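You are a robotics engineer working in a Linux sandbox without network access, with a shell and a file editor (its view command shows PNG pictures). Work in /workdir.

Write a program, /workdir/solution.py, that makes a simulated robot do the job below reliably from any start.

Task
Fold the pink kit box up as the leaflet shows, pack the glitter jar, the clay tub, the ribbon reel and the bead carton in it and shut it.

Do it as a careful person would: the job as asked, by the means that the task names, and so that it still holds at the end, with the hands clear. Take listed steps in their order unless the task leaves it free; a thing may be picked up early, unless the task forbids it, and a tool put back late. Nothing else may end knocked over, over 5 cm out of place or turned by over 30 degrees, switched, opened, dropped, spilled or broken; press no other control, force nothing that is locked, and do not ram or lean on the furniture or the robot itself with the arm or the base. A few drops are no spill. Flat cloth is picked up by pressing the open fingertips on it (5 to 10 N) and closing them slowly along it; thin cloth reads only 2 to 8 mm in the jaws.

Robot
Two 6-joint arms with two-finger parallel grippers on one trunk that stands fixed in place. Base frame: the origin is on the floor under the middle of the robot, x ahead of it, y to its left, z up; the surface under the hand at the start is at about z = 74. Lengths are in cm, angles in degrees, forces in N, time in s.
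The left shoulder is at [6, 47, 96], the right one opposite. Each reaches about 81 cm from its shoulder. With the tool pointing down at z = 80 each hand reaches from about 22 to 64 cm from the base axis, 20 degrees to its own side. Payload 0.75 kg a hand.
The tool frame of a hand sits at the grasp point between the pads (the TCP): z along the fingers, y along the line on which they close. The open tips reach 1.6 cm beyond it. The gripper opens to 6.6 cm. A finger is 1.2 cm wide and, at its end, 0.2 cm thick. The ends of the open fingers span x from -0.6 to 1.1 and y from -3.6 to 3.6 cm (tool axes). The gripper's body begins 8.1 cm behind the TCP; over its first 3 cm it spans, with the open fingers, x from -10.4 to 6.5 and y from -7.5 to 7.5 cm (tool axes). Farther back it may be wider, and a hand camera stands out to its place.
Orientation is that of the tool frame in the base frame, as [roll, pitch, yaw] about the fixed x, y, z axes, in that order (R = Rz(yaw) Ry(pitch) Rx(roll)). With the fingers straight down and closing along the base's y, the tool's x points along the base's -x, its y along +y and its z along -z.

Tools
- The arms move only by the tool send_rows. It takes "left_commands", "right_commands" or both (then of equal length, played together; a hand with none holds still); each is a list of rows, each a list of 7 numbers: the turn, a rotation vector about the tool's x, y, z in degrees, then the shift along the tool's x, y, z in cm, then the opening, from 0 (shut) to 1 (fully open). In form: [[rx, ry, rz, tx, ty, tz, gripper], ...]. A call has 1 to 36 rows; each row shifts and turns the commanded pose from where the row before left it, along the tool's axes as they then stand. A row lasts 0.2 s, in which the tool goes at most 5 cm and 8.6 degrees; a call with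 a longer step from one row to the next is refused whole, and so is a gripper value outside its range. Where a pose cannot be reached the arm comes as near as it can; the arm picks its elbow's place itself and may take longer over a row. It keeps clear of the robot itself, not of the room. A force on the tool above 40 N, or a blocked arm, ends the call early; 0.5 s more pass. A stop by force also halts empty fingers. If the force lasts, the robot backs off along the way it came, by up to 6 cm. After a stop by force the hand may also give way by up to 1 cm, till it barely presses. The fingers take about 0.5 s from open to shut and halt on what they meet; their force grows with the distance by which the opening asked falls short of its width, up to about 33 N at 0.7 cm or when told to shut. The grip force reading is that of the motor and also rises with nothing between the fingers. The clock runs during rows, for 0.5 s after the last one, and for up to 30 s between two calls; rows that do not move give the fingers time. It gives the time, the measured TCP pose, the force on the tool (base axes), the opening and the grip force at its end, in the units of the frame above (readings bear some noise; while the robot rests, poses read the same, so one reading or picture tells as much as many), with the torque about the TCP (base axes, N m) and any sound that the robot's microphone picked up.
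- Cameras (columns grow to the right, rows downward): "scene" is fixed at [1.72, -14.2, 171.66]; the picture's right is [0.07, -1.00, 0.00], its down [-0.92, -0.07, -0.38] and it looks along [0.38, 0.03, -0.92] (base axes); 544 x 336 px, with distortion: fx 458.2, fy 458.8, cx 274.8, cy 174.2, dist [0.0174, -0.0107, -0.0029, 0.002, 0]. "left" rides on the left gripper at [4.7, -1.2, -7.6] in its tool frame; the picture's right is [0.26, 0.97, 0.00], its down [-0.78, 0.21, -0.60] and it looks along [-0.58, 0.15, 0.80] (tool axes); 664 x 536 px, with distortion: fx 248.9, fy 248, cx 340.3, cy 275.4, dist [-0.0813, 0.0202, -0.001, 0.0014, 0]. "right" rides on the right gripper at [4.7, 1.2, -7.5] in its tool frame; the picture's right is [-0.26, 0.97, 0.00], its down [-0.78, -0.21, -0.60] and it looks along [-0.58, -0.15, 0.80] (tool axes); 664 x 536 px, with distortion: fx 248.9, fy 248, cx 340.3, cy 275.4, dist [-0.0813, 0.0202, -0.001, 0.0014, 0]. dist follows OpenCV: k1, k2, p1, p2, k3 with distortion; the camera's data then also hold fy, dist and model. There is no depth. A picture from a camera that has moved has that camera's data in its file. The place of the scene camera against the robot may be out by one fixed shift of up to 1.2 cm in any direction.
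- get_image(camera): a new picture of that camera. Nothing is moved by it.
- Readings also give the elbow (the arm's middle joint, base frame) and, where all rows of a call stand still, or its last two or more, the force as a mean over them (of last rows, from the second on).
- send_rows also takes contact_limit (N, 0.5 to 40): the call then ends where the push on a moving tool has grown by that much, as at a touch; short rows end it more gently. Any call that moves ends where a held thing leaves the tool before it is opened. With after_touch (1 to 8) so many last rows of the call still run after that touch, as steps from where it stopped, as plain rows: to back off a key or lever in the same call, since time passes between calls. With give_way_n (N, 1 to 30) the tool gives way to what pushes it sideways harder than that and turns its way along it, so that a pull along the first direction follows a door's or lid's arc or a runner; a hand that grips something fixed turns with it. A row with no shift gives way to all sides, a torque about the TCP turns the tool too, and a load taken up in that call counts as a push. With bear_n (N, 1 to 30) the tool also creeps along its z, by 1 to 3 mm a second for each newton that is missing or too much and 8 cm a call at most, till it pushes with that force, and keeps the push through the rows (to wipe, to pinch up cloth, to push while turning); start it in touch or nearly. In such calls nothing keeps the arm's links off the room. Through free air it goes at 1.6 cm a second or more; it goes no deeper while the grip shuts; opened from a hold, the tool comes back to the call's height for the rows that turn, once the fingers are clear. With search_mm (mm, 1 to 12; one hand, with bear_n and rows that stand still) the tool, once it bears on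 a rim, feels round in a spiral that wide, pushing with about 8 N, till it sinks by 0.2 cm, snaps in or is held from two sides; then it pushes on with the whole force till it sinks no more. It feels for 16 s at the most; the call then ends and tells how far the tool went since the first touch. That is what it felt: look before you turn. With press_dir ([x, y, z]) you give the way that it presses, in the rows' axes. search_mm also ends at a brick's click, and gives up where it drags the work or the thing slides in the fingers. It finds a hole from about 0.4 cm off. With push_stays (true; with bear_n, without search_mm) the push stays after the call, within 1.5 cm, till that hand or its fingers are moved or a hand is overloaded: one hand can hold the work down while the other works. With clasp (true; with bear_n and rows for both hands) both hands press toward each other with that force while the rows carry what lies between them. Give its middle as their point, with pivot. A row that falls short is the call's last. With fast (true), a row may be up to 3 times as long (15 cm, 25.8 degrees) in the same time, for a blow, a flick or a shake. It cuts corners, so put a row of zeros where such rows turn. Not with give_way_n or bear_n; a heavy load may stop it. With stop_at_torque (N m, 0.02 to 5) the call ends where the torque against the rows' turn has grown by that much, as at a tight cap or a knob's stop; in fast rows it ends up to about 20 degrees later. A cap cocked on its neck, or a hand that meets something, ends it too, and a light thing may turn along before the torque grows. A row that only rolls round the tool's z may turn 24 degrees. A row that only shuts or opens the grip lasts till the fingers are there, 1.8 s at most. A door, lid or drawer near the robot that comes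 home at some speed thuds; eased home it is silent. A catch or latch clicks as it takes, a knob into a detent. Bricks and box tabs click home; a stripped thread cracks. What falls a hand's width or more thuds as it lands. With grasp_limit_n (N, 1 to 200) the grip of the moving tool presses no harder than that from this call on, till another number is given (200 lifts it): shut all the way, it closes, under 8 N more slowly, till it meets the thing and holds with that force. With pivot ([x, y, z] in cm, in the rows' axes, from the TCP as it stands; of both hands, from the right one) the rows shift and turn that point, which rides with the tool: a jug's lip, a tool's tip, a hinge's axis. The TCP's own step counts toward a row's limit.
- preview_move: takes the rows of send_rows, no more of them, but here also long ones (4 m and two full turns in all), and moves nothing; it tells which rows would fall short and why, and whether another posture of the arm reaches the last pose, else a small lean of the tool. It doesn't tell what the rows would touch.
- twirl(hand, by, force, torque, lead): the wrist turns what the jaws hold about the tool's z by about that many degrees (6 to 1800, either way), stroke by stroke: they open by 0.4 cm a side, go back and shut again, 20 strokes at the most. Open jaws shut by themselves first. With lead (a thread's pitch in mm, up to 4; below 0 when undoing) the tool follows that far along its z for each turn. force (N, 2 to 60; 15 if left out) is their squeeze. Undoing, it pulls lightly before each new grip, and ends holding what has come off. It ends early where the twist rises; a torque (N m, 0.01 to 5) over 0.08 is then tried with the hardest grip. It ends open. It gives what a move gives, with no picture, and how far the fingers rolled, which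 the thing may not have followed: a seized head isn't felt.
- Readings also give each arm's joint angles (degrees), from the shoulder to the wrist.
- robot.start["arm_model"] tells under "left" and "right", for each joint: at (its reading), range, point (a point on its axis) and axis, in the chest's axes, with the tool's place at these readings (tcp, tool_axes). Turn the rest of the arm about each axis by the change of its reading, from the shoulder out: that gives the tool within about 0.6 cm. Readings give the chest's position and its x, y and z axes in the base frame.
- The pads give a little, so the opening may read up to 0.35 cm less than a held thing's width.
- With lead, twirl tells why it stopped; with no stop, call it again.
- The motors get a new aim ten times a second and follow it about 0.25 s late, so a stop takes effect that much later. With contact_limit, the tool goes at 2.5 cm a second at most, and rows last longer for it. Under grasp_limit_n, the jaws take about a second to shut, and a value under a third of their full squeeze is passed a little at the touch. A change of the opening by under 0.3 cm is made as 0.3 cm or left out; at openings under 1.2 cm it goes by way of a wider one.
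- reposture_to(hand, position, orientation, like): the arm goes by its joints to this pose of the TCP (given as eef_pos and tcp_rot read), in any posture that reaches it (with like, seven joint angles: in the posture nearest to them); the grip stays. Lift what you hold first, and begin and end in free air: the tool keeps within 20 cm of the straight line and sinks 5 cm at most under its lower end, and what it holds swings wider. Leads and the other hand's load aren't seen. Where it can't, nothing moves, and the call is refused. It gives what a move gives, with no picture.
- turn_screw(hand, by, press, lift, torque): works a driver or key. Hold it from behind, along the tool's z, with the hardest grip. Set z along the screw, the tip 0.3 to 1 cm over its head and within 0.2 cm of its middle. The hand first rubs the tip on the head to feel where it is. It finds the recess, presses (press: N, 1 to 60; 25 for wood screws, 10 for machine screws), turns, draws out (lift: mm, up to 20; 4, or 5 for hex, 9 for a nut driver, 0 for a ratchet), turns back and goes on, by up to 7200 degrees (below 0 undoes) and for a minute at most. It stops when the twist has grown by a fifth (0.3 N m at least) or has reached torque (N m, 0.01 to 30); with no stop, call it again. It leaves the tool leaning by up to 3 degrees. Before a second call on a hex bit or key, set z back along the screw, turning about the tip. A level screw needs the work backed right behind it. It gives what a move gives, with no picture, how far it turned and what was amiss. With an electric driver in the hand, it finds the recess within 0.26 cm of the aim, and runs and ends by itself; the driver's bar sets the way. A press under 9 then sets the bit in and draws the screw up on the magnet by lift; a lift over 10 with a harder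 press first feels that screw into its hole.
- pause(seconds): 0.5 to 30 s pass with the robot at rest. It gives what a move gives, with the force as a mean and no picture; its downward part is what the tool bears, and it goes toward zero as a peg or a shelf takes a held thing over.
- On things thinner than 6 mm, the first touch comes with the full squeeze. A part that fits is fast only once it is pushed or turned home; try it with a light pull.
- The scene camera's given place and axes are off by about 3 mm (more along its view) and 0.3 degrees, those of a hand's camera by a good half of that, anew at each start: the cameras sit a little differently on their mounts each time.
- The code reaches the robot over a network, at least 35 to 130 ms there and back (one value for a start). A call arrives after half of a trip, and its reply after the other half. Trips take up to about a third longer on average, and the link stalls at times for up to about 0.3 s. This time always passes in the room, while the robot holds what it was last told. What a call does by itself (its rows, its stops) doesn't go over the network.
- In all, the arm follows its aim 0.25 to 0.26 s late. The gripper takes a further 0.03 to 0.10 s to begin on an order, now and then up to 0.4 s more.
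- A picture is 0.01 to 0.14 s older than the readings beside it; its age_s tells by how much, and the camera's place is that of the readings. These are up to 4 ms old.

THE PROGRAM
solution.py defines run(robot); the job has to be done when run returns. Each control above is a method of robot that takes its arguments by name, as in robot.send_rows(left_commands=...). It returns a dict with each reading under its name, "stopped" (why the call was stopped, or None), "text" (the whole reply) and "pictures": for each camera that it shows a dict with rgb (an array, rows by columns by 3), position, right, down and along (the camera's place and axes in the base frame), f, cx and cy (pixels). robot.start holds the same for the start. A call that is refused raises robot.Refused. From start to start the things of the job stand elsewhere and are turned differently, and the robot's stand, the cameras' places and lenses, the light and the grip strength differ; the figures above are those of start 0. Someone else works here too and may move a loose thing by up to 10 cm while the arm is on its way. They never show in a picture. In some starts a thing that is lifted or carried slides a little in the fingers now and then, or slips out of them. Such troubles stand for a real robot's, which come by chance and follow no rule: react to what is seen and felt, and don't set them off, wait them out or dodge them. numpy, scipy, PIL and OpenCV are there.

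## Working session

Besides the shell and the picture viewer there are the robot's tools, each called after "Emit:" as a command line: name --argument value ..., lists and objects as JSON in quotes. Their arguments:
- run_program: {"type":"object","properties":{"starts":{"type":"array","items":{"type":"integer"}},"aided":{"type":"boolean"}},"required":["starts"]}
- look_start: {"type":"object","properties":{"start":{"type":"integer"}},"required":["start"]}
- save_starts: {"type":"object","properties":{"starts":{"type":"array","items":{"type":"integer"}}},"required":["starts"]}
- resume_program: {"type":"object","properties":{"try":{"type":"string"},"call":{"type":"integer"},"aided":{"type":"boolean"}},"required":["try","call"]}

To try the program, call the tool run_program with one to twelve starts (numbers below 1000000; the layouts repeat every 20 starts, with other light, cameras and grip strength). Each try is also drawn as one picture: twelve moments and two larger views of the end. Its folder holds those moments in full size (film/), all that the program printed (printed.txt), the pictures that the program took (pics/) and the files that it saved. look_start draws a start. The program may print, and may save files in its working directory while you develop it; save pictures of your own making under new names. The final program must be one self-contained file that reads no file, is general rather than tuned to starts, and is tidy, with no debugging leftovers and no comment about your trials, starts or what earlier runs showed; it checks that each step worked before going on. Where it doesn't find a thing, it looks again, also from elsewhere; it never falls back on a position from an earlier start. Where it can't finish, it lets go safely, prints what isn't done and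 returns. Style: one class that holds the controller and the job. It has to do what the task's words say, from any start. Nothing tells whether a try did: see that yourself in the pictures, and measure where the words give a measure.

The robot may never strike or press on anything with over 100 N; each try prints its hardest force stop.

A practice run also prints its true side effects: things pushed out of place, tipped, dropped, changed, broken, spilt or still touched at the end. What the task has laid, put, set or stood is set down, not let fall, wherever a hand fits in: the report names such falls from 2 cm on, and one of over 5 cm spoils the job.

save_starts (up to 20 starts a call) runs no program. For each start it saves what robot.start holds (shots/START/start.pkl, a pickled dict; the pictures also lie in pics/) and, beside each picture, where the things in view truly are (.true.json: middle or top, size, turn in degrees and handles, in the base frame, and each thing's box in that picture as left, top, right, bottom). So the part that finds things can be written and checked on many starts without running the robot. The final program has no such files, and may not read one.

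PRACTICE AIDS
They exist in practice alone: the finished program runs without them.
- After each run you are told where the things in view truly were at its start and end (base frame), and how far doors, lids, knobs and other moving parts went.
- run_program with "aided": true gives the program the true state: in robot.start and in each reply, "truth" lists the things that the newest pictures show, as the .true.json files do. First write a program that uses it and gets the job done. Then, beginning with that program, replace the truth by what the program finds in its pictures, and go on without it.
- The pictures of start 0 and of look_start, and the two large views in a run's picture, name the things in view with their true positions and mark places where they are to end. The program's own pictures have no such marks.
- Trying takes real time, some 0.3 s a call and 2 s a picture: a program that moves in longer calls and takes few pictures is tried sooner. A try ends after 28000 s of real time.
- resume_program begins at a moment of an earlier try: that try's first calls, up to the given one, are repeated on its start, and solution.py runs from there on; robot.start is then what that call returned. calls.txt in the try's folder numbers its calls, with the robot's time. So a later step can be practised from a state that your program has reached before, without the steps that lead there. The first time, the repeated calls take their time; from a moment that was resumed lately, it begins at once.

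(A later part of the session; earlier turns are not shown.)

```bash
cd /workdir && cat new/b_core.py
```

```text
class Job:
    """The controller of both arms, what it knows of the box and the goods, and the steps of the job."""

    def __init__(self, robot):
        self.robot = robot
        self.model, self.motor, self.offset, self.mount, self.seat, self.white = {}, {}, {}, {}, {}, {}
        self.command, self.aim, self.grip, self.push, self.lag, self.lean = {}, {}, {}, {}, {}, {}
        chest = np.array(robot.start["chest position"], float)
        for hand in HANDS:
            m = robot.start["arm_model"][hand]
            axes = unit(np.array(m["axis"])[JOINTS])
            self.model[hand] = dict(
                at=np.array(m["at"])[JOINTS], range=np.array(m["range"])[JOINTS],
                point=np.array(m["point"])[JOINTS] + chest, axis=axes, skew=np.cross(np.eye(3), axes[:, None]),
                tcp=np.array(m["tcp"]) + chest, axes=nearest_rotation(np.array(m["tool_axes"]).T))
        self.clicks = 0
        self.take(robot.start)
        for hand in HANDS:
            self.offset[hand], self.mount[hand], self.lean[hand] = np.zeros((3, 6))
            self.lag[hand] = np.array([[-0.1, -1.0, -0.45, -0.25, -0.3, -0.2], [0.1, 0.4, 0.5, 0.25, 0.3, 0.2]])
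            self.halt(hand)
        self.origin, self.axes, self.angle = np.zeros(3), np.eye(3), dict.fromkeys(CREASES, 0.0)
        self.carries = np.array([[self.hangs_on(panel, crease) for panel in PANELS] for crease in CREASES])
        self.leaflet = self.board = self.nearest = None
        self.goods, self.obstacles, self.slack = {}, np.zeros((1, 3)), 0.0

    # ---------------------------------------------------------------- readings and kinematics

    def take(self, reading):
        """Keep a reply, with the motor angles refined by its finer reading of the pose."""
        self.reading = reading
        self.clicks += sum(line.count("click") for line in reading.get("text", "").splitlines() if "heard" in line)
        for hand in HANDS:
            coarse = np.array(reading[hand + "_joint angles"], float)[JOINTS]
            self.motor[hand] = self.inverse(hand, *self.read_pose(hand), coarse)[0]

    def read_pose(self, hand):
        return np.array(self.reading[hand + "_eef_pos"], float), from_rpy(self.reading[hand + "_tcp_rot"])

    def pose(self, hand):
        """Where the TCP truly is."""
        return self.forward(hand, self.motor[hand] + self.offset[hand])

    def width(self, hand):
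        return self.reading[hand + "_width"]

    def forward(self, hand, q, jacobian=False):
        m = self.model[hand]
        angles = np.radians(q - m["at"])[:, None, None]
        rots = np.eye(3) + np.sin(angles) * m["skew"] + (1 - np.cos(angles)) * (m["skew"] @ m["skew"])
        for j in range(1, 6):
            rots[j] = rots[j - 1] @ rots[j]
        links = (rots @ (np.vstack([m["point"][1:], m["tcp"]]) - m["point"])[..., None])[..., 0]
        levers = np.cumsum(links[::-1], 0)[::-1]
        pose = m["point"][0] + levers[0], rots[5] @ m["axes"]
        if not jacobian:
            return pose
        slides = rots @ m["skew"] @ rots.transpose(0, 2, 1) @ levers[..., None]
        return *pose, np.hstack([np.radians(slides), rots @ m["axis"][..., None]])[..., 0].T

    def inverse(self, hand, pos, rot, q):
        """Joint angles near q for a TCP pose, and how far they miss it."""
        for _ in range(20):
            p, r, jac = self.forward(hand, q, True)
            miss = np.concatenate([pos - p, turn_of(rot @ r.T)])
            if abs(miss).max() < 2e-3:
                break
            step = np.linalg.solve(jac.T @ jac + 1e-5 * np.eye(6), jac.T @ miss)
            q = q + step * min(1.0, 15 / abs(step).max())
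        return q, abs(miss).max()

    def posture(self, hand, pos, rot):
        """The arm's usual joint angles for a TCP pose; None where it cannot be reached."""
        m = self.model[hand]
        wanted, known = pos - WRIST * rot[:, 2] - m["point"][1], m["tcp"] - WRIST * m["axes"][:, 2] - m["point"][1]
        if np.linalg.norm(wanted) > ARM:
            return None
        q = vec(m["at"][0] + np.degrees(np.arctan2(wanted[1], wanted[0]) - np.arctan2(known[1], known[0])), 25, 75, 0, 70, 0)
        q[5] = turn_of(self.forward(hand, q)[1].T @ rot)[2]
        q, miss = self.inverse(hand, pos, rot, q)
        q = (q + 180) % 360 - 180
        return q if miss < 0.05 and self.margin(hand, q) > 1 else None

    def margin(self, hand, q):
        """How far the nearest joint is from its end."""
        limits, motor = self.model[hand]["range"], q - self.offset[hand]
        return min((motor - limits[:, 0]).min(), (limits[:, 1] - motor).min())

    # ---------------------------------------------------------------- choosing a way

    def ease(self, hand, stops, q):
        """The least margin of the joints along a path; below zero where it cannot be followed."""
        least = 30.0
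        for pos, rot, *_ in stops:
            q, miss = self.inverse(hand, pos, rot, q)
            if miss > 0.05:
                return -1.0
            least = min(least, self.margin(hand, q) - 1, max(0.5, abs(q[4]) / 2 - 4))
        return least

    def room(self, stops, others=(), things=None, floor=-np.inf):
        """The least distance of a gripper from the stand, the leaflet, the table, the goods and the other gripper."""
        least = 5.0
        for pos, rot, opening, *_ in stops[::-1]:
            points = hull(pos, rot, opening)
            least = min(least, np.maximum(points[:, 0] - STAND[0], points[:, 2] - STAND[1]).min() - 1.2,
                        points[:len(BODY) * len(GRID), 2].min() - TABLE + 0.5,
                        ((points - self.leaflet[0]) @ self.leaflet[1]).min(),
                        gap(self.obstacles if things is None else things, pos, rot, opening) - 0.3)
            for other in others:
                if least < floor:
                    return least
                least = min(least, gap(points, *other[:3]) - 0.3, gap(hull(*other[:3]), pos, rot, opening) - 0.3)
        return least

    def choose(self, hand, make, options, others=(), things=None):
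        """Of some ways to do a move, listed by preference, the one with the most slack and the least turning."""
        best = (-np.inf, -9.0, None)
        for rank, option in enumerate(options):
            if best[0] > 3 * AMPLE - rank / len(options):
                break
            stops = make(option)
            q = self.posture(hand, *stops[0][:2])
            ease = -1 if q is None else self.ease(hand, stops, q)
            if ease > 0:
                slack = min(self.room(stops, others, things, best[1] - 0.1), ease / 3, AMPLE)
                merit = 3 * slack - abs(q - self.motor[hand]).max() / 400 - rank / len(options)
                best = max(best, (merit, slack, option), key=lambda entry: entry[0])
        self.slack = min(self.slack, best[1])
        if best[1] < -0.5:
            raise Unfinished(f"the {hand} hand finds no way to its work")
        return best[2]

    def best_path(self, hand, make, options, others=(), things=None):
        return make(self.choose(hand, make, list(options), others, things))

    # ---------------------------------------------------------------- motion

    def halt(self, hand):
        """Go on from where a hand is rather than from where it was sent."""
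        self.command[hand], self.aim[hand] = self.read_pose(hand), self.pose(hand)
        self.grip[hand], self.push[hand] = min(SPAN, self.width(hand)), np.zeros(3)

    def interpolate(self, hand, stops, step, swing):
        """Poses, row by row, through stops given as (position, axes, opening, push)."""
        (p0, r0), g0, f0 = self.aim[hand], self.grip[hand], self.push[hand]
        track = []
        for stop in stops:
            p1, r1, g1, f1 = (list(stop) + [None] * 3)[:4]
            p1 = p0 if p1 is None else np.asarray(p1, float)
            r1 = r0 if r1 is None else r1
            g1 = g0 if g1 is None else g1
            f1 = np.zeros(3) if f1 is None else np.asarray(f1, float)
            spin = turn_of(r0.T @ r1)
            count = int(max(1, np.ceil(np.linalg.norm(p1 - p0) / step - 1e-6), np.ceil(np.linalg.norm(spin) / swing - 1e-6)))
            for s in np.arange(1, count + 1) / count:
                track.append((p0 + s * (p1 - p0), r0 @ turn(s * spin), g0 + s * (g1 - g0), f0 + s * (f1 - f0)))
            p0, r0, g0, f0 = p1, r1, g1, f1
        return track

    def rows_for(self, hand, track):
        """Rows that make the true tool follow a track and push as asked, despite joint offsets and friction."""
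        last = self.motor[hand] + self.offset[hand]
        lean, lag, (p0, r0) = self.lean[hand], self.lag[hand], self.command[hand]
        rows, states = [], []
        for pos, rot, opening, push in track:
            q, miss = self.inverse(hand, pos, rot, last)
            if miss > 0.05 or self.margin(hand, q) < 0:
                raise Unfinished(f"the {hand} hand cannot reach {np.round(pos, 1)}")
            lean, last = np.clip(lean + (q - last) / 0.12, -1, 1), q
            motor = q - self.offset[hand] + lag.mean(0) + lean * (lag[1] - lag[0]) / 2
            if push.any():
                jac = self.forward(hand, q, True)[2]
                lever = np.degrees(jac[:3]) + np.cross(jac[3:].T, TIP * rot[:, 2]).T
                motor = motor + lever.T @ push / 100 / STIFFNESS
            p1, r1 = self.forward(hand, motor)
            spin = turn_of(r0.T @ r1)
            count = int(max(1, np.ceil(np.linalg.norm(p1 - p0) / 4.9), np.ceil(np.linalg.norm(spin) / 8.5)))
            for k in range(count):
                shift = (r0 @ turn(spin * k / count)).T @ (p1 - p0) / count
                rows.append([float(x) for x in (*spin / count, *shift, np.clip(opening / SPAN, 0, 1))])
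                states.append(((p0 + (p1 - p0) * (k + 1) / count, r0 @ turn(spin * (k + 1) / count)),
                               (pos, rot), opening, push, lean, motor))
            p0, r0 = p1, r1
        return rows, states

    def play(self, paths, step=1.5, swing=7.0, free=False, **options):
        """Run the paths of one hand or both; moves through free air also teach the joints' lag."""
        plans = {hand: self.rows_for(hand, self.interpolate(hand, stops, step, swing)) for hand, stops in paths.items()}
        length = max(len(rows) for rows, _ in plans.values())
        before = dict(self.motor)
        for rows, states in plans.values():
            while len(rows) < length:
                rows.append([0.0] * 6 + rows[-1][6:])
                states.append(states[-1])
        for first in range(0, length, 36):
            commands = {hand + "_commands": rows[first:first + 36] for hand, (rows, _) in plans.items()}
            self.take(self.robot.send_rows(**commands, **options))
            for hand, (_, states) in plans.items():
                state = states[min(first + 36, length) - 1]
                self.command[hand], self.aim[hand], self.grip[hand], self.push[hand], self.lean[hand], _ = state
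            if self.reading["stopped"] or "out of reach" in self.reading["text"] or "fell short" in self.reading["text"]:
                for hand in HANDS:
                    if hand in plans or hand in (self.reading["stopped"] or ""):
                        self.halt(hand)
                why = self.reading["stopped"] or "out of reach"
                raise (Slipped if "left the tool" in why else Unfinished)(f"a move ended early: {why}")
        for hand, (_, states) in plans.items():
            if free and abs(self.motor[hand][4]) > 15:
                self.learn(hand, states[-1][5], abs(self.motor[hand] - before[hand]) > 0.1, free == "high")

    def learn(self, hand, sent, moved, high):
        """Learn the joints' lag from where a free move ended; a large miss high in the air means that the command has shifted."""
        lag, lean = self.lag[hand], self.lean[hand]
        trail = lag.mean(0) + lean * (lag[1] - lag[0]) / 2
        miss = sent - self.motor[hand] - trail
        if abs(miss).max() < 1.5:
            change = np.clip(miss, -0.6, 0.6) * moved * (abs(lean) == 1)
            lag += change * (0.6 + 0.2 * np.outer((-1, 1), lean))
        elif high:
            self.command[hand] = self.forward(hand, self.motor[hand] + trail)
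            self.move(hand)

    def work_through(self, hand, stops, **options):
        """Follow a path on which the fingers pinch and lose the card as it folds."""
        for stop in stops:
            with suppress(Slipped):
                self.move(hand, *stop, **options)

    def move(self, hand, pos=None, rot=None, opening=None, push=None, **options):
        self.play({hand: [(pos, rot, opening, push)]}, **options)

    def shift(self, hand, by, opening=None):
        self.move(hand, self.aim[hand][0] + by, opening=opening, step=3)

    def wait(self, seconds):
        self.take(self.robot.pause(seconds=seconds))

    def clamp(self, hand, force, least, most):
        """Shut a hand on something of a known thickness."""
        self.move(hand, opening=0, grasp_limit_n=force)
        for _ in range(3):
            before = self.width(hand)
            self.move(hand)
            if before - self.width(hand) < 0.05:
                break
        if not least < self.width(hand) < most:
            raise Unfinished(f"the {hand} hand missed its hold")

    def travel(self, hand, pos, rot, opening):
        """Go up, across and down to a pose, clear of the box and all else."""
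        q0, q1 = self.motor[hand] + self.offset[hand], self.posture(hand, pos, rot)
        if q1 is None:
            raise Unfinished(f"the {hand} hand cannot reach {np.round(pos, 1)}")
        partner = HANDS[hand == "left"]
        others, (p0, r0) = [(*self.aim[partner], self.grip[partner])], self.aim[hand]
        things = np.vstack([self.obstacles, self.card(), self.card(edges=True)])
        best = (-np.inf, None)
        for height, by_joints in product(np.arange(TABLE + 9, TABLE + 40, 5), (False, True)):
            start, end = (vec(*p[:2], max(p[2], height)) for p in (p0, pos))
            (qa, miss_a), (qb, miss_b) = self.inverse(hand, start, r0, q0), self.inverse(hand, end, rot, q1)
            count = int(max(np.linalg.norm(end - start) / 4.0, abs(qb - qa).max() / 7.5)) + 1
            across = []
            for s in np.arange(count + 1) / count:
                p, r = self.forward(hand, qa + s * (qb - qa))
                across.append((p if by_joints else start + s * (end - start), r, self.grip[hand] + s * (opening - self.grip[hand])))
            if max(miss_a, miss_b) < 0.05 and self.ease(hand, across, qa) > 0:
                best = max(best, (self.room(across, others, things), across), key=lambda entry: entry[0])
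                if best[0] > 2:
                    break
        if best[0] < -0.5:
            raise Unfinished(f"the {hand} hand has no free way to {np.round(pos, 1)}")
        self.play({hand: best[1] + [(pos, rot, opening)]}, step=4.2, swing=8.2, free="high")

    def approach(self, hand, stops):
        """Travel to the first of some stops, and go on gently through the others."""
        self.travel(hand, *stops[0][:3])
        for stop in stops[1:]:
            pushing = len(stop) > 3
            self.move(hand, *stop, step=0.3 if pushing else 1.4, free=not pushing)

    def let_go(self, hand):
        """Ease off, open a little, and back out of whatever a hand is in."""
        pos, rot = self.pose(hand)
        opening = min(SPAN, self.width(hand) + 1.5)
        for stop in ((pos, rot, opening), (pos - 5 * rot[:, 2] + UP, rot, opening), (pos - 5 * rot[:, 2] + 4 * UP, rot, opening)):
            try:
                self.move(hand, *stop)
            except Unfinished:
                continue
```

```bash
cd /workdir && cat new/c_see.py
```

```text
    # ---------------------------------------------------------------- the box as a chain of panels

    def hangs_on(self, panel, crease):
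        return panel == crease or panel != "base" and self.hangs_on(CREASES[panel][0], crease)

    def frame(self, panel, angles=None):
        """Rotation and shift that take a panel from the flat blank to where it is."""
        if panel == "base":
            return self.axes, self.origin
        parent, point, out, _ = CREASES[panel]
        rot, shift = self.frame(parent, angles)
        angle = (angles or {}).get(panel, self.angle[panel])
        point, step = vec(*point, 0), turn(vec(out[1], -out[0], 0) * angle)
        return rot @ step, shift + rot @ (point - step @ point)

    def spot(self, panel, x, y, z=0.0, angles=None):
        rot, shift = self.frame(panel, angles)
        return rot @ vec(x, y, z) + shift

    def crease(self, panel, along=0.0):
        """A point of a panel's crease, the way the flat panel points, and the way it folds."""
        parent, point, out, _ = CREASES[panel]
        rot, shift = self.frame(parent)
        point = vec(*point, 0) + along * vec(abs(out[1]), abs(out[0]), 0)
        return rot @ point + shift, rot @ vec(*out, 0), rot[:, 2]

    def card(self, panels=PANELS, angles=None, edges=False):
        """Points spread over some panels, or along their edges."""
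        frames = [self.frame(panel, angles) for panel in panels]
        return np.vstack([(RIMS[panel][0][::3] if edges else FACES[panel]) @ rot.T + shift
                          for panel, (rot, shift) in zip(panels, frames)])

    def where(self):
        return vec(*self.origin[:2], turn_of(self.axes)[2])

    def put(self, place):
        """Take the box to stand at (x, y, yaw)."""
        self.origin, self.axes = vec(place[0], place[1], TABLE + HALF), turn([0, 0, place[2]])

    def depth(self, eye, ways):
        """How far along each ray the nearest card lies."""
        nearest = np.full(len(ways), np.inf)
        for number, panel in enumerate(PANELS, 1):
            rot, shift = self.frame(panel)
            start, way = (eye - shift) @ rot, ways @ rot
            reach = (np.sign(start[2]) * HALF - start[2]) / (way[:, 2] + 1e-12)
            hit = (reach > 0) & (reach < nearest) & (panel_at(start + reach[:, None] * way) == number)
            nearest[hit] = reach[hit]
        return nearest

    # ---------------------------------------------------------------- pictures

    def camera_pose(self, view, offset=None, mount=None):
        """The true place and axes of a hand's camera when it took a picture."""
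        hand = view["camera"]
        mount = self.mount[hand] if mount is None else mount
        pos, rot = self.forward(hand, view["joints"] + (self.offset[hand] if offset is None else offset))
        return pos + rot @ (view["seat"][0] + mount[:3]), rot @ turn(mount[3:]) @ view["seat"][1]

    def view_of(self, camera, picture):
        """A picture, white balanced, with its maps of pink card and its camera's pose."""
        rgb = cv2.GaussianBlur(picture["rgb"].astype(np.float32), (0, 0), 0.7) + 1
        if camera not in self.white:
            pixels = rgb[::4, ::4].reshape(-1, 3)
            pixels = pixels[(pixels[:, 1] > 70) & (pixels.max(1) < 245)]
            tints = pixels / pixels[:, 1:2]
            white = np.median(tints, 0)
            for _ in range(4):
                off = np.linalg.norm(tints - white, axis=1)
                white = np.median(tints[off <= np.quantile(off, 0.4)], 0)
            self.white[camera] = white.astype(np.float32)
        rgb = rgb / self.white[camera]
        red, green, blue = rgb.transpose(2, 0, 1)
        pink = red - green - 0.8 * np.maximum(green - blue, 0) - np.maximum(blue - red, 0)
        light = rgb.mean(2)
        lit = light > 62
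        view = dict(camera=camera, rgb=rgb, pink=pink, light=light,
                    vote=np.where(pink > tinge(light), 1.0, -1.0 * lit),
                    pos=np.array(picture["position"], float),
                    rot=nearest_rotation(np.c_[picture["right"], picture["down"], picture["along"]]),
                    focal=vec(picture["f"], picture.get("fy", picture["f"])), middle=vec(picture["cx"], picture["cy"]),
                    dist=np.array(picture.get("dist", np.zeros(5)), float))
        if camera in HANDS:
            pos, rot = self.read_pose(camera)
            view.update(joints=self.motor[camera], seat=((view["pos"] - pos) @ rot, rot.T @ view["rot"]))
            self.seat[camera] = view["seat"]
            view["pos"], view["rot"] = self.camera_pose(view)
        return view

    def snap(self, camera):
        return self.view_of(camera, self.robot.get_image(camera=camera)["pictures"][camera])

    # ---------------------------------------------------------------- finding and following the box

    def search(self, views, reach, swing):
        """Shift and turn the box to where most of it falls on pink."""
        for step in (1.5, 0.5):
            points = self.card()[::2] - self.origin
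            shifts, yaws = np.arange(-reach, reach + 0.01, step), np.arange(-swing, swing + 0.01, step * 3)
            shifts = np.array(list(product(shifts, shifts, [0])))
            scores = np.array([sum(sample(view["vote"], project(view, points @ turn(UP * yaw).T + self.origin + shifts[:, None]), 0)
                                   .sum(1) for view in views) for yaw in yaws])
            scores = scores - 0.2 * np.linalg.norm(shifts, axis=1) - 0.05 * abs(yaws)[:, None]
            k, i = np.unravel_index(scores.argmax(), scores.shape)
            self.put(self.where() + (*shifts[i, :2], yaws[k]))
            reach, swing = 1.5, 4.5

    def scan(self, views, panel, low, high):
        """Set a crease to the angle at which the box covers the most pink and its edges lie on seen ones."""
        angles, expected = np.arange(low, high + 0.1, 3.0), self.angle[panel]
        scores, own = -0.15 * abs(angles - expected), self.carries[list(CREASES).index(panel)]
        for view in views:
            pixels = np.argwhere(view["vote"][::5, ::5] != 0)[:, ::-1] * 5
            ways, votes = rays(view, pixels), view["vote"][pixels[:, 1], pixels[:, 0]]
            near = np.linalg.norm(np.cross(unit(ways), self.crease(panel)[0] - view["pos"]), axis=1) < 27
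            for k, self.angle[panel] in enumerate(angles):
                _, panels, _, miss = self.edges(view, 3)
                scores[k] += 0.5 * votes[near][np.isfinite(self.depth(view["pos"], ways[near]))].sum()
                scores[k] += np.nan_to_num(np.maximum(1.2 - abs(miss[own[panels]]) / 3, 0), nan=-0.3).sum()
        self.angle[panel] = angles[scores.argmax()]

    def edges(self, view, reach):
        """Edges of the card that a view should show: points, panels, normals per pixel, and the pixels by which they miss."""
        parts = []
        for number, panel in enumerate(PANELS):
            rot, shift = self.frame(panel)
            points, ways, cut = RIMS[panel]
            facing = np.sign((view["pos"] - shift) @ rot[:, 2])
            parts.append(((points + UP * facing * HALF) @ rot.T + shift, ways @ rot.T, np.cross(UP, ways) @ rot.T,
                          np.outer(cut, -2 * HALF * facing * rot[:, 2]), np.full(len(cut), number)))
        points, ways, outward, thickness, panels = (np.concatenate(part) for part in zip(*parts))
        sight = points - view["pos"]
        pixel = np.linalg.norm(sight, axis=1, keepdims=True) / view["focal"][0]
        normal = unit(np.cross(ways, sight))
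        normal *= np.sign((normal * outward).sum(1, keepdims=True))
        hidden = self.depth(view["pos"], sight - 0.1 * outward) < 1 - 0.5 / np.linalg.norm(sight, axis=1)
        inside, close, outside = (self.depth(view["pos"], sight + normal * pixel * k) for k in (-3, 0.8, 3.5))
        outside = np.minimum(close, outside)
        strip = (thickness * normal).sum(1) / pixel[:, 0] > 1.5
        keep = ~hidden & np.isfinite(inside) & (np.isinf(outside) | strip & (outside > 1))
        points, panels, normal, pixel, open_ = points[keep], panels[keep], normal[keep], pixel[keep], np.isinf(outside[keep])
        steps = np.arange(-reach - 5, reach + 5.01, 0.5)
        line = project(view, points[:, None] + (normal * pixel)[:, None] * steps[:, None])
        pink, light = sample(view["pink"], line), sample(view["light"], line)
        lit = np.fmax(light[:, 16:-4], light[:, 20:]) > 62
        fall = np.nan_to_num((pink[:, 8:-12] - pink[:, 12:-8]) / np.clip(light[:, 6:-14], 80, 130)) * lit
        card = pink > tinge(light)
        fall *= card[:, 6:-14] & ~(card[:, 16:-4] & open_[:, None])
        best = np.clip((fall * (1 - 0.3 * abs(steps[10:-10]) / reach)).argmax(1), 1, fall.shape[1] - 2)
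        before, peak, after = (fall[np.arange(len(best)), best + k] for k in (-1, 0, 1))
        miss = steps[10:-10][best] + 0.25 * (before - after) / np.minimum(before - 2 * peak + after, -1e-6)
        miss[(peak < 0.09) | (peak < before) | (peak < after)] = np.nan
        shown = lit[:, lit.shape[1] // 2] & (light[:, light.shape[1] // 2 - 6] > 45)
        keep = shown | np.isfinite(miss)
        return points[keep], panels[keep], (normal / pixel)[keep], miss[keep]

    def fit(self, views, shift, hinges, wobble=(0.12, 0.25), reaches=(10, 6, 4, 3), without=()):
        """Adjust the box's place, its creases and the cameras to the edges seen; the numbers say how loose each is.

        Gives the share of the expected edges that match, their count, and the covariance of all that was adjusted.
        """
        count = len(CREASES)
        loose = np.r_[shift, shift, 3 * shift, [hinges.get(panel, 0.01) for panel in CREASES],
                      np.tile(np.repeat(wobble, 3), len(views))]
        moved = np.zeros(len(loose))
        for reach in reaches:
            rows, misses = [], []
            for k, view in enumerate(views):
                points, panels, normals, miss = self.edges(view, reach)
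                row = np.zeros((len(points), len(loose)))
                row[:, :2], row[:, 2] = normals[:, :2], np.radians(np.cross(points - self.origin, normals)[:, 2])
                for j, panel in enumerate(CREASES):
                    pivot, out, up = self.crease(panel)
                    row[:, 3 + j] = np.radians(np.cross(points - pivot, normals) @ np.cross(out, up)) * self.carries[j, panels]
                row[:, 3 + count + 6 * k:][:, :6] = -np.c_[normals, np.radians(np.cross(points - view["pos"], normals))]
                used = ~self.carries[[panel in without for panel in CREASES]].any(0)[panels]
                rows.append(row[used])
                misses.append(miss[used])
            rows, misses = np.vstack(rows), np.concatenate(misses)
            expected, found = len(misses), np.isfinite(misses)
            rows, misses, step = rows[found], misses[found], np.zeros(len(loose))
            for scale in (reach / 2, reach / 3, reach / 4, reach / 5):
                weights = 1 / (1 + ((misses - rows @ step) / scale) ** 2) / (reach / 3) ** 2
                covariance = np.linalg.inv(rows.T * weights @ rows + np.diag(loose ** -2))
                step = covariance @ (rows.T @ (weights * misses) - moved / loose ** 2)
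            moved += step
            self.put(self.where() + step[:3])
            for panel, change in zip(CREASES, step[3:]):
                self.angle[panel] += change
            for view, change in zip(views, step[3 + count:].reshape(-1, 6)):
                view["pos"], view["rot"] = view["pos"] + change[:3], turn(change[3:]) @ view["rot"]
        matched = (abs(misses - rows @ step) < 1.5).sum()
        return matched / max(expected, 1), matched, covariance

    # ---------------------------------------------------------------- calibration on the flat blank

    def sighting(self, view):
        """A hand camera's pose against the flat blank, with its weights; None if the picture does not tell."""
        place = self.where()
        self.search([view], 4.5, 9)
        share, count, covariance = self.fit([view], 1e-3, {}, (3, 5), (16, 10, 6, 4, 3, 3))
        spread = 4 * covariance[-6:, -6:] + np.diag(np.repeat([0.05, 0.12], 3) ** 2)
        view.update(against=((view["pos"] - self.origin) @ self.axes, self.axes.T @ view["rot"]),
                    weights=np.linalg.cholesky(np.linalg.inv(spread)).T)
        self.put(place)
        return view if share > 0.6 and count > 90 else None

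    def adjust(self, views):
        """Find the joint offsets, the cameras' seats and the blank's place that agree with the sightings; gives their misfits."""
        def misfits(x):
            self.put(x[:3])
            rows = []
            for view in views:
                own = x[3:].reshape(2, 12)[HANDS.index(view["camera"])]
                pos, rot = self.camera_pose(view, own[:6], own[6:])
                rows.append(view["weights"] @ np.r_[self.origin + self.axes @ view["against"][0] - pos,
                                                    turn_of(self.axes @ view["against"][1] @ rot.T)])
            return np.array(rows)

        loose = np.tile(np.repeat([1.5, 1.5, 0.1, 0.15], 3), 2)
        first = np.r_[self.where(), *(np.r_[self.offset[hand], self.mount[hand]] for hand in HANDS)]
        best = least_squares(lambda x: np.r_[misfits(x).ravel(), x[3:] / loose], first, loss="soft_l1", f_scale=2.0).x
        for hand, own in zip(HANDS, best[3:].reshape(2, 12)):
            self.offset[hand], self.mount[hand] = own[:6], own[6:]
            self.aim[hand] = self.pose(hand)
        return np.sqrt((misfits(best) ** 2).mean(1))

    def calibration_poses(self, hand):
        """Poses that show the blank to a hand's camera, with the joints as different as may be."""
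        side, choices = (-1 if hand == "left" else 1), []
        for aside, ahead, roll in product((0, 20, 40), (-15, 0, 15), range(-120, 121, 40)):
            target = self.spot("base", 0, 2 if hand == "left" else -6)
            pose = self.eye(hand, target, 24 + aside / 8, (side * aside, ahead, 0), roll)
            q = self.posture(hand, *pose[:2])
            if q is not None and self.ease(hand, [pose], q) > 6 and self.room([pose]) > 4:
                choices.append((q, pose))
        chosen = [min(choices, key=lambda c: abs(c[0] - self.motor[hand]).max())]
        while len(chosen) < 7:
            chosen.append(max(choices, key=lambda c: min(np.linalg.norm((c[0] - q) * (1, 1, 1, 1, 1, 0.5)) for q, _ in chosen)))
        return [pose for _, pose in sorted(chosen, key=lambda c: c[0][5])]

    def calibrate(self):
        """Find the blank, learn from it where the hands truly are, and find what stands around it."""
        views = {camera: self.view_of(camera, picture) for camera, picture in self.robot.start["pictures"].items()}
        self.put((38, -16, 0))
        self.search([views["right"], views["scene"]], 16.5, 58.5)
        self.find_leaflet([views["right"], views["scene"]])
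        for _ in range(3):
            seen = []
            for hand in HANDS[::-1]:
                self.park(HANDS[hand == "left"])
                for pose in self.calibration_poses(hand):
                    self.travel(hand, *pose)
                    seen += filter(None, [self.sighting(self.snap(hand))])
            misfits = self.adjust(seen) if seen else []
            seen = [view for view, misfit in zip(seen, misfits) if misfit < 2.5]
            if all(sum(view["camera"] == hand for view in seen) >= 5 for hand in HANDS):
                break
            self.park("left")
            self.search([self.snap("right"), self.snap("scene")], 16.5, 58.5)
        else:
            raise Unfinished("the flat box could not be made out")
        self.adjust(seen)
        self.nearest = min(self.origin[0], max(self.origin[0] - 11, STAND[0] + 11))
        self.park("left")
        for view in seen + [views["right"], views["left"]]:
            view["pos"], view["rot"] = self.camera_pose(view)
        self.find_leaflet(seen + [views["right"]])
        self.find_board(seen + [views["right"], views["left"]])
        self.find_goods()
        self.survey()

    # ---------------------------------------------------------------- what stands around the box

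    def find_leaflet(self, views):
        """The leaflet's foot is the straight step from grey table to white paper beyond the box."""
        lines = np.array(list(product(self.origin[0] + np.arange(12, 36, 0.5), np.arange(-0.3, 0.31, 0.03))))
        along = np.arange(-14, 14.1, 1.0)
        points = np.stack(np.broadcast_arrays(lines[:, :1] + lines[:, 1:] * along, self.origin[1] + along, TABLE), -1)
        score = 0
        for view in views:
            light = np.where(view["vote"] < 0, view["light"], np.nan)
            near, far = (sample(light, project(view, points + (k, 0, 0))) for k in (-0.7, 0.7))
            score = score + np.nan_to_num(np.clip(far / near - 1, -0.1, 0.2) * (near > 75)).sum(1)
        x, slope = lines[np.argmax(score)]
        self.leaflet = vec(x, self.origin[1], TABLE), unit(unit([-1, slope, 0]) + 0.45 * UP)

    def find_board(self, views):
        """The goods' board is the patch that most views show as wood."""
        xs, ys = np.meshgrid(np.arange(12, 62, 0.4), np.arange(-15, 42, 0.4))
        points, votes = np.stack([xs, ys, np.full_like(xs, BOARD)], -1), 0
        for view in views:
            hue, saturation, _ = cv2.cvtColor(view["rgb"], cv2.COLOR_RGB2HSV).transpose(2, 0, 1)
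            wood = (abs(hue - 36) < 14) & (saturation > 0.2)
            votes = votes + sample((view["light"] > 62) * (1.0 * wood - (saturation < 0.15)), project(view, points), 0)
        patch = cv2.morphologyEx((votes > 0.4).astype(np.uint8), cv2.MORPH_OPEN, np.ones((3, 3), np.uint8))
        count, labels, stats, _ = cv2.connectedComponentsWithStats(patch)
        if count < 2:
            raise Unfinished("the board with the goods was not found")
        patch = points[labels == 1 + stats[1:, cv2.CC_STAT_AREA].argmax()]
        self.board = cv2.boxPoints(cv2.minAreaRect(patch[:, :2].astype(np.float32)))

    def level_at(self, point):
        """The height of what a thing stands on there."""
        if cv2.pointPolygonTest(self.board, tuple(map(float, point[:2])), False) > 0:
            return BOARD
        return TABLE + 2 * HALF * (panel_at((point - self.origin) @ self.axes) == 1)

    def spot_good(self, view, name):
        """Where a view shows one of the goods: the middle of its foot and its yaw, or None."""
        length, width, height, own_hue, least, _ = GOODS[name]
        hue, saturation, value = cv2.cvtColor(view["rgb"], cv2.COLOR_RGB2HSV).transpose(2, 0, 1)
        mask = ((abs(hue - own_hue) < 18) & (saturation > least) & (value > 70)).astype(np.uint8)
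        mask = cv2.morphologyEx(cv2.morphologyEx(mask, cv2.MORPH_OPEN, np.ones((2, 2), np.uint8)), cv2.MORPH_CLOSE, np.ones((5, 5), np.uint8))
        best = (1.0, None)
        for contour in cv2.findContours(mask, cv2.RETR_EXTERNAL, cv2.CHAIN_APPROX_NONE)[0]:
            pixels = cv2.convexHull(contour).reshape(-1, 2)
            level = self.level_at(on_level(view, pixels, BOARD + height).mean(0))
            points = on_level(view, pixels, level + height)
            # The far rim of the top bounds the patch, whether or not the thing's side has the same colour.
            away = unit((points.mean(0) - view["pos"]) * (1, 1, 0))
            slant = np.linalg.norm((points.mean(0) - view["pos"])[:2]) / (view["pos"][2] - level - height)
            middle, size, yaw = cv2.minAreaRect(points[:, :2].astype(np.float32))
            yaw += 90 * (size[1] > size[0])
            reach = length / 2 if length == width else abs(away @ turn(UP * yaw)) @ (length / 2, width / 2, 0)
            foot = vec(*middle, level)
            foot += away * np.clip((points @ away).max() - reach - foot @ away, 0, slant * height / 2)
            misfit = max(length - max(size), width - min(size), max(size) - length - slant * height, min(size) - width - slant * height)
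            on_table = foot[0] > STAND[0] - 4 and (foot - self.leaflet[0]) @ self.leaflet[1] > 0 and -45 < foot[1] < 50
            if on_table and misfit < best[0]:
                best = misfit, (foot, yaw)
        return best[1]

    def find_goods(self):
        """Look for the goods: in the box with the right hand's camera, then with the left's over the board and around."""
        board, view = vec(*self.board.mean(0), BOARD), self.snap("right")
        seen = {name: self.spot_good(view, name) for name in GOODS}
        found = {name: spot for name, spot in seen.items() if spot and np.linalg.norm(spot[0] - self.origin) < 11}
        for target, distance, lean in ((board, 28, 0), (self.origin, 30, 10), (board, 28, 25), (board + (0, 10, 0), 36, 0),
                                       ((board + self.origin) / 2 + (8, 0, 0), 36, 0), ((board + self.origin) / 2 - (8, 0, 0), 36, 0)):
            if len(found) < len(GOODS):
                self.park("right")
                self.hover("left", target, distance, lean)
                view = self.snap("left")
                found.update({name: spot for name in GOODS.keys() - found.keys() if (spot := self.spot_good(view, name))})
        if len(found) < len(GOODS):
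            raise Unfinished("not found: " + ", ".join(sorted(GOODS.keys() - found.keys())))
        self.goods = found
        self.obstacles = self.things_around([name for name in GOODS if abs(self.in_box(name)).max() > 8])

    def things_around(self, names):
        """Points on the rims of the board and of some goods."""
        points = [vec(*a + s * (b - a), BOARD) for a, b in zip(self.board, np.roll(self.board, 1, 0)) for s in np.arange(0, 1, 0.06)]
        for name in names:
            (foot, yaw), (length, width, height) = self.goods[name], GOODS[name][:3]
            for way in map(cs, range(0, 360, 15 if length != width else 30)):
                way = way if length == width else way / abs(way).max()
                points.append(foot + turn(UP * yaw) @ vec(*way * (length / 2, width / 2), height))
        return np.array(points)

    # ---------------------------------------------------------------- looking

    def eye(self, hand, target, distance, lean=(0, 0, 0), roll=0):
        """The pose from which a hand's camera has a point in clear view."""
        rot = turn(lean) @ DOWN @ turn(UP * roll)
        return target - rot @ (self.seat[hand][0] + distance * GAZE), rot, SPAN

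    def hover(self, hand, target, distance, lean=0):
        """Bring a hand's camera over a point, leaning toward its own side no more than it has to."""
        side, things = (-1 if hand == "left" else 1), np.vstack([self.obstacles, self.card(edges=True)]) + 2 * UP
        self.travel(hand, *self.best_path(hand, lambda o: [self.eye(hand, target, distance + o[0], (side * o[1], 8, 0))],
                                          product((0, 5, 10), range(lean, 50, 8)), things=things)[0])

    def park(self, hand):
        """Send a hand to its own side, from where it still sees the box."""
        side = -1 if hand == "left" else 1
        pos, rot = vec(29, self.origin[1] - side * 33, 99 + side * 4), turn([side * 25, 0, 0]) @ DOWN
        if np.linalg.norm(self.aim[hand][0] - pos) > 4 or np.linalg.norm(turn_of(self.aim[hand][1].T @ rot)) > 5:
            self.travel(hand, pos, rot, SPAN)

    def look(self, loose=None, guesses=(), hands=HANDS):
        """Bring the box's place and creases up to date.

        loose gives the ranges of the creases that may have changed much, guesses some other angles that they may have come to.
        """
        loose, views = loose or {}, [self.snap(hand) for hand in hands]
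        place, angles, best = self.where(), self.angle, (0, 0)
        hinges = {panel: 1.5 for panel in CREASES if angles[panel] > 3 and not (panel in LOCKED and self.hemmed())}
        hinges.update(dict.fromkeys(loose, 8))
        for reach in (0, 3, 12):
            for guess in ({}, *guesses):
                self.put(place)
                self.angle, fresh = {**angles, **guess}, [dict(view) for view in views]
                if reach:
                    self.search(fresh, reach, 4.5 * reach)
                self.fit(fresh, 1.5, {}, reaches=(14, 8), without=loose)
                for panel, (low, high) in loose.items():
                    self.scan(fresh, panel, low, high)
                share, count, _ = self.fit(fresh, 1.0, hinges, reaches=(7, 5, 3, 3))
                best = max(best, (count, share, self.where(), self.angle), key=lambda entry: entry[0] * entry[1])
            if best[0] > 100 and best[1] > 0.7:
                break
        self.match = best[:2]
        good = best[0] > 60 and best[1] > 0.5
        self.put(best[2] if good else place)
        self.angle = best[3] if good else angles
        return good

    def survey(self, loose=None, guesses=()):
        """Look at the box from above with the right hand, and from elsewhere if that does not tell."""
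        self.park("left")
        middle = self.card().mean(0)
        for by, distance, lean in ((0, 28, 0), (0, 38, 16), (8, 38, 0), (-8, 38, 0)):
            self.hover("right", middle + (by, 0, 0), distance, lean)
            if self.look(loose, guesses):
                return
        raise Unfinished("the box could not be made out")
```

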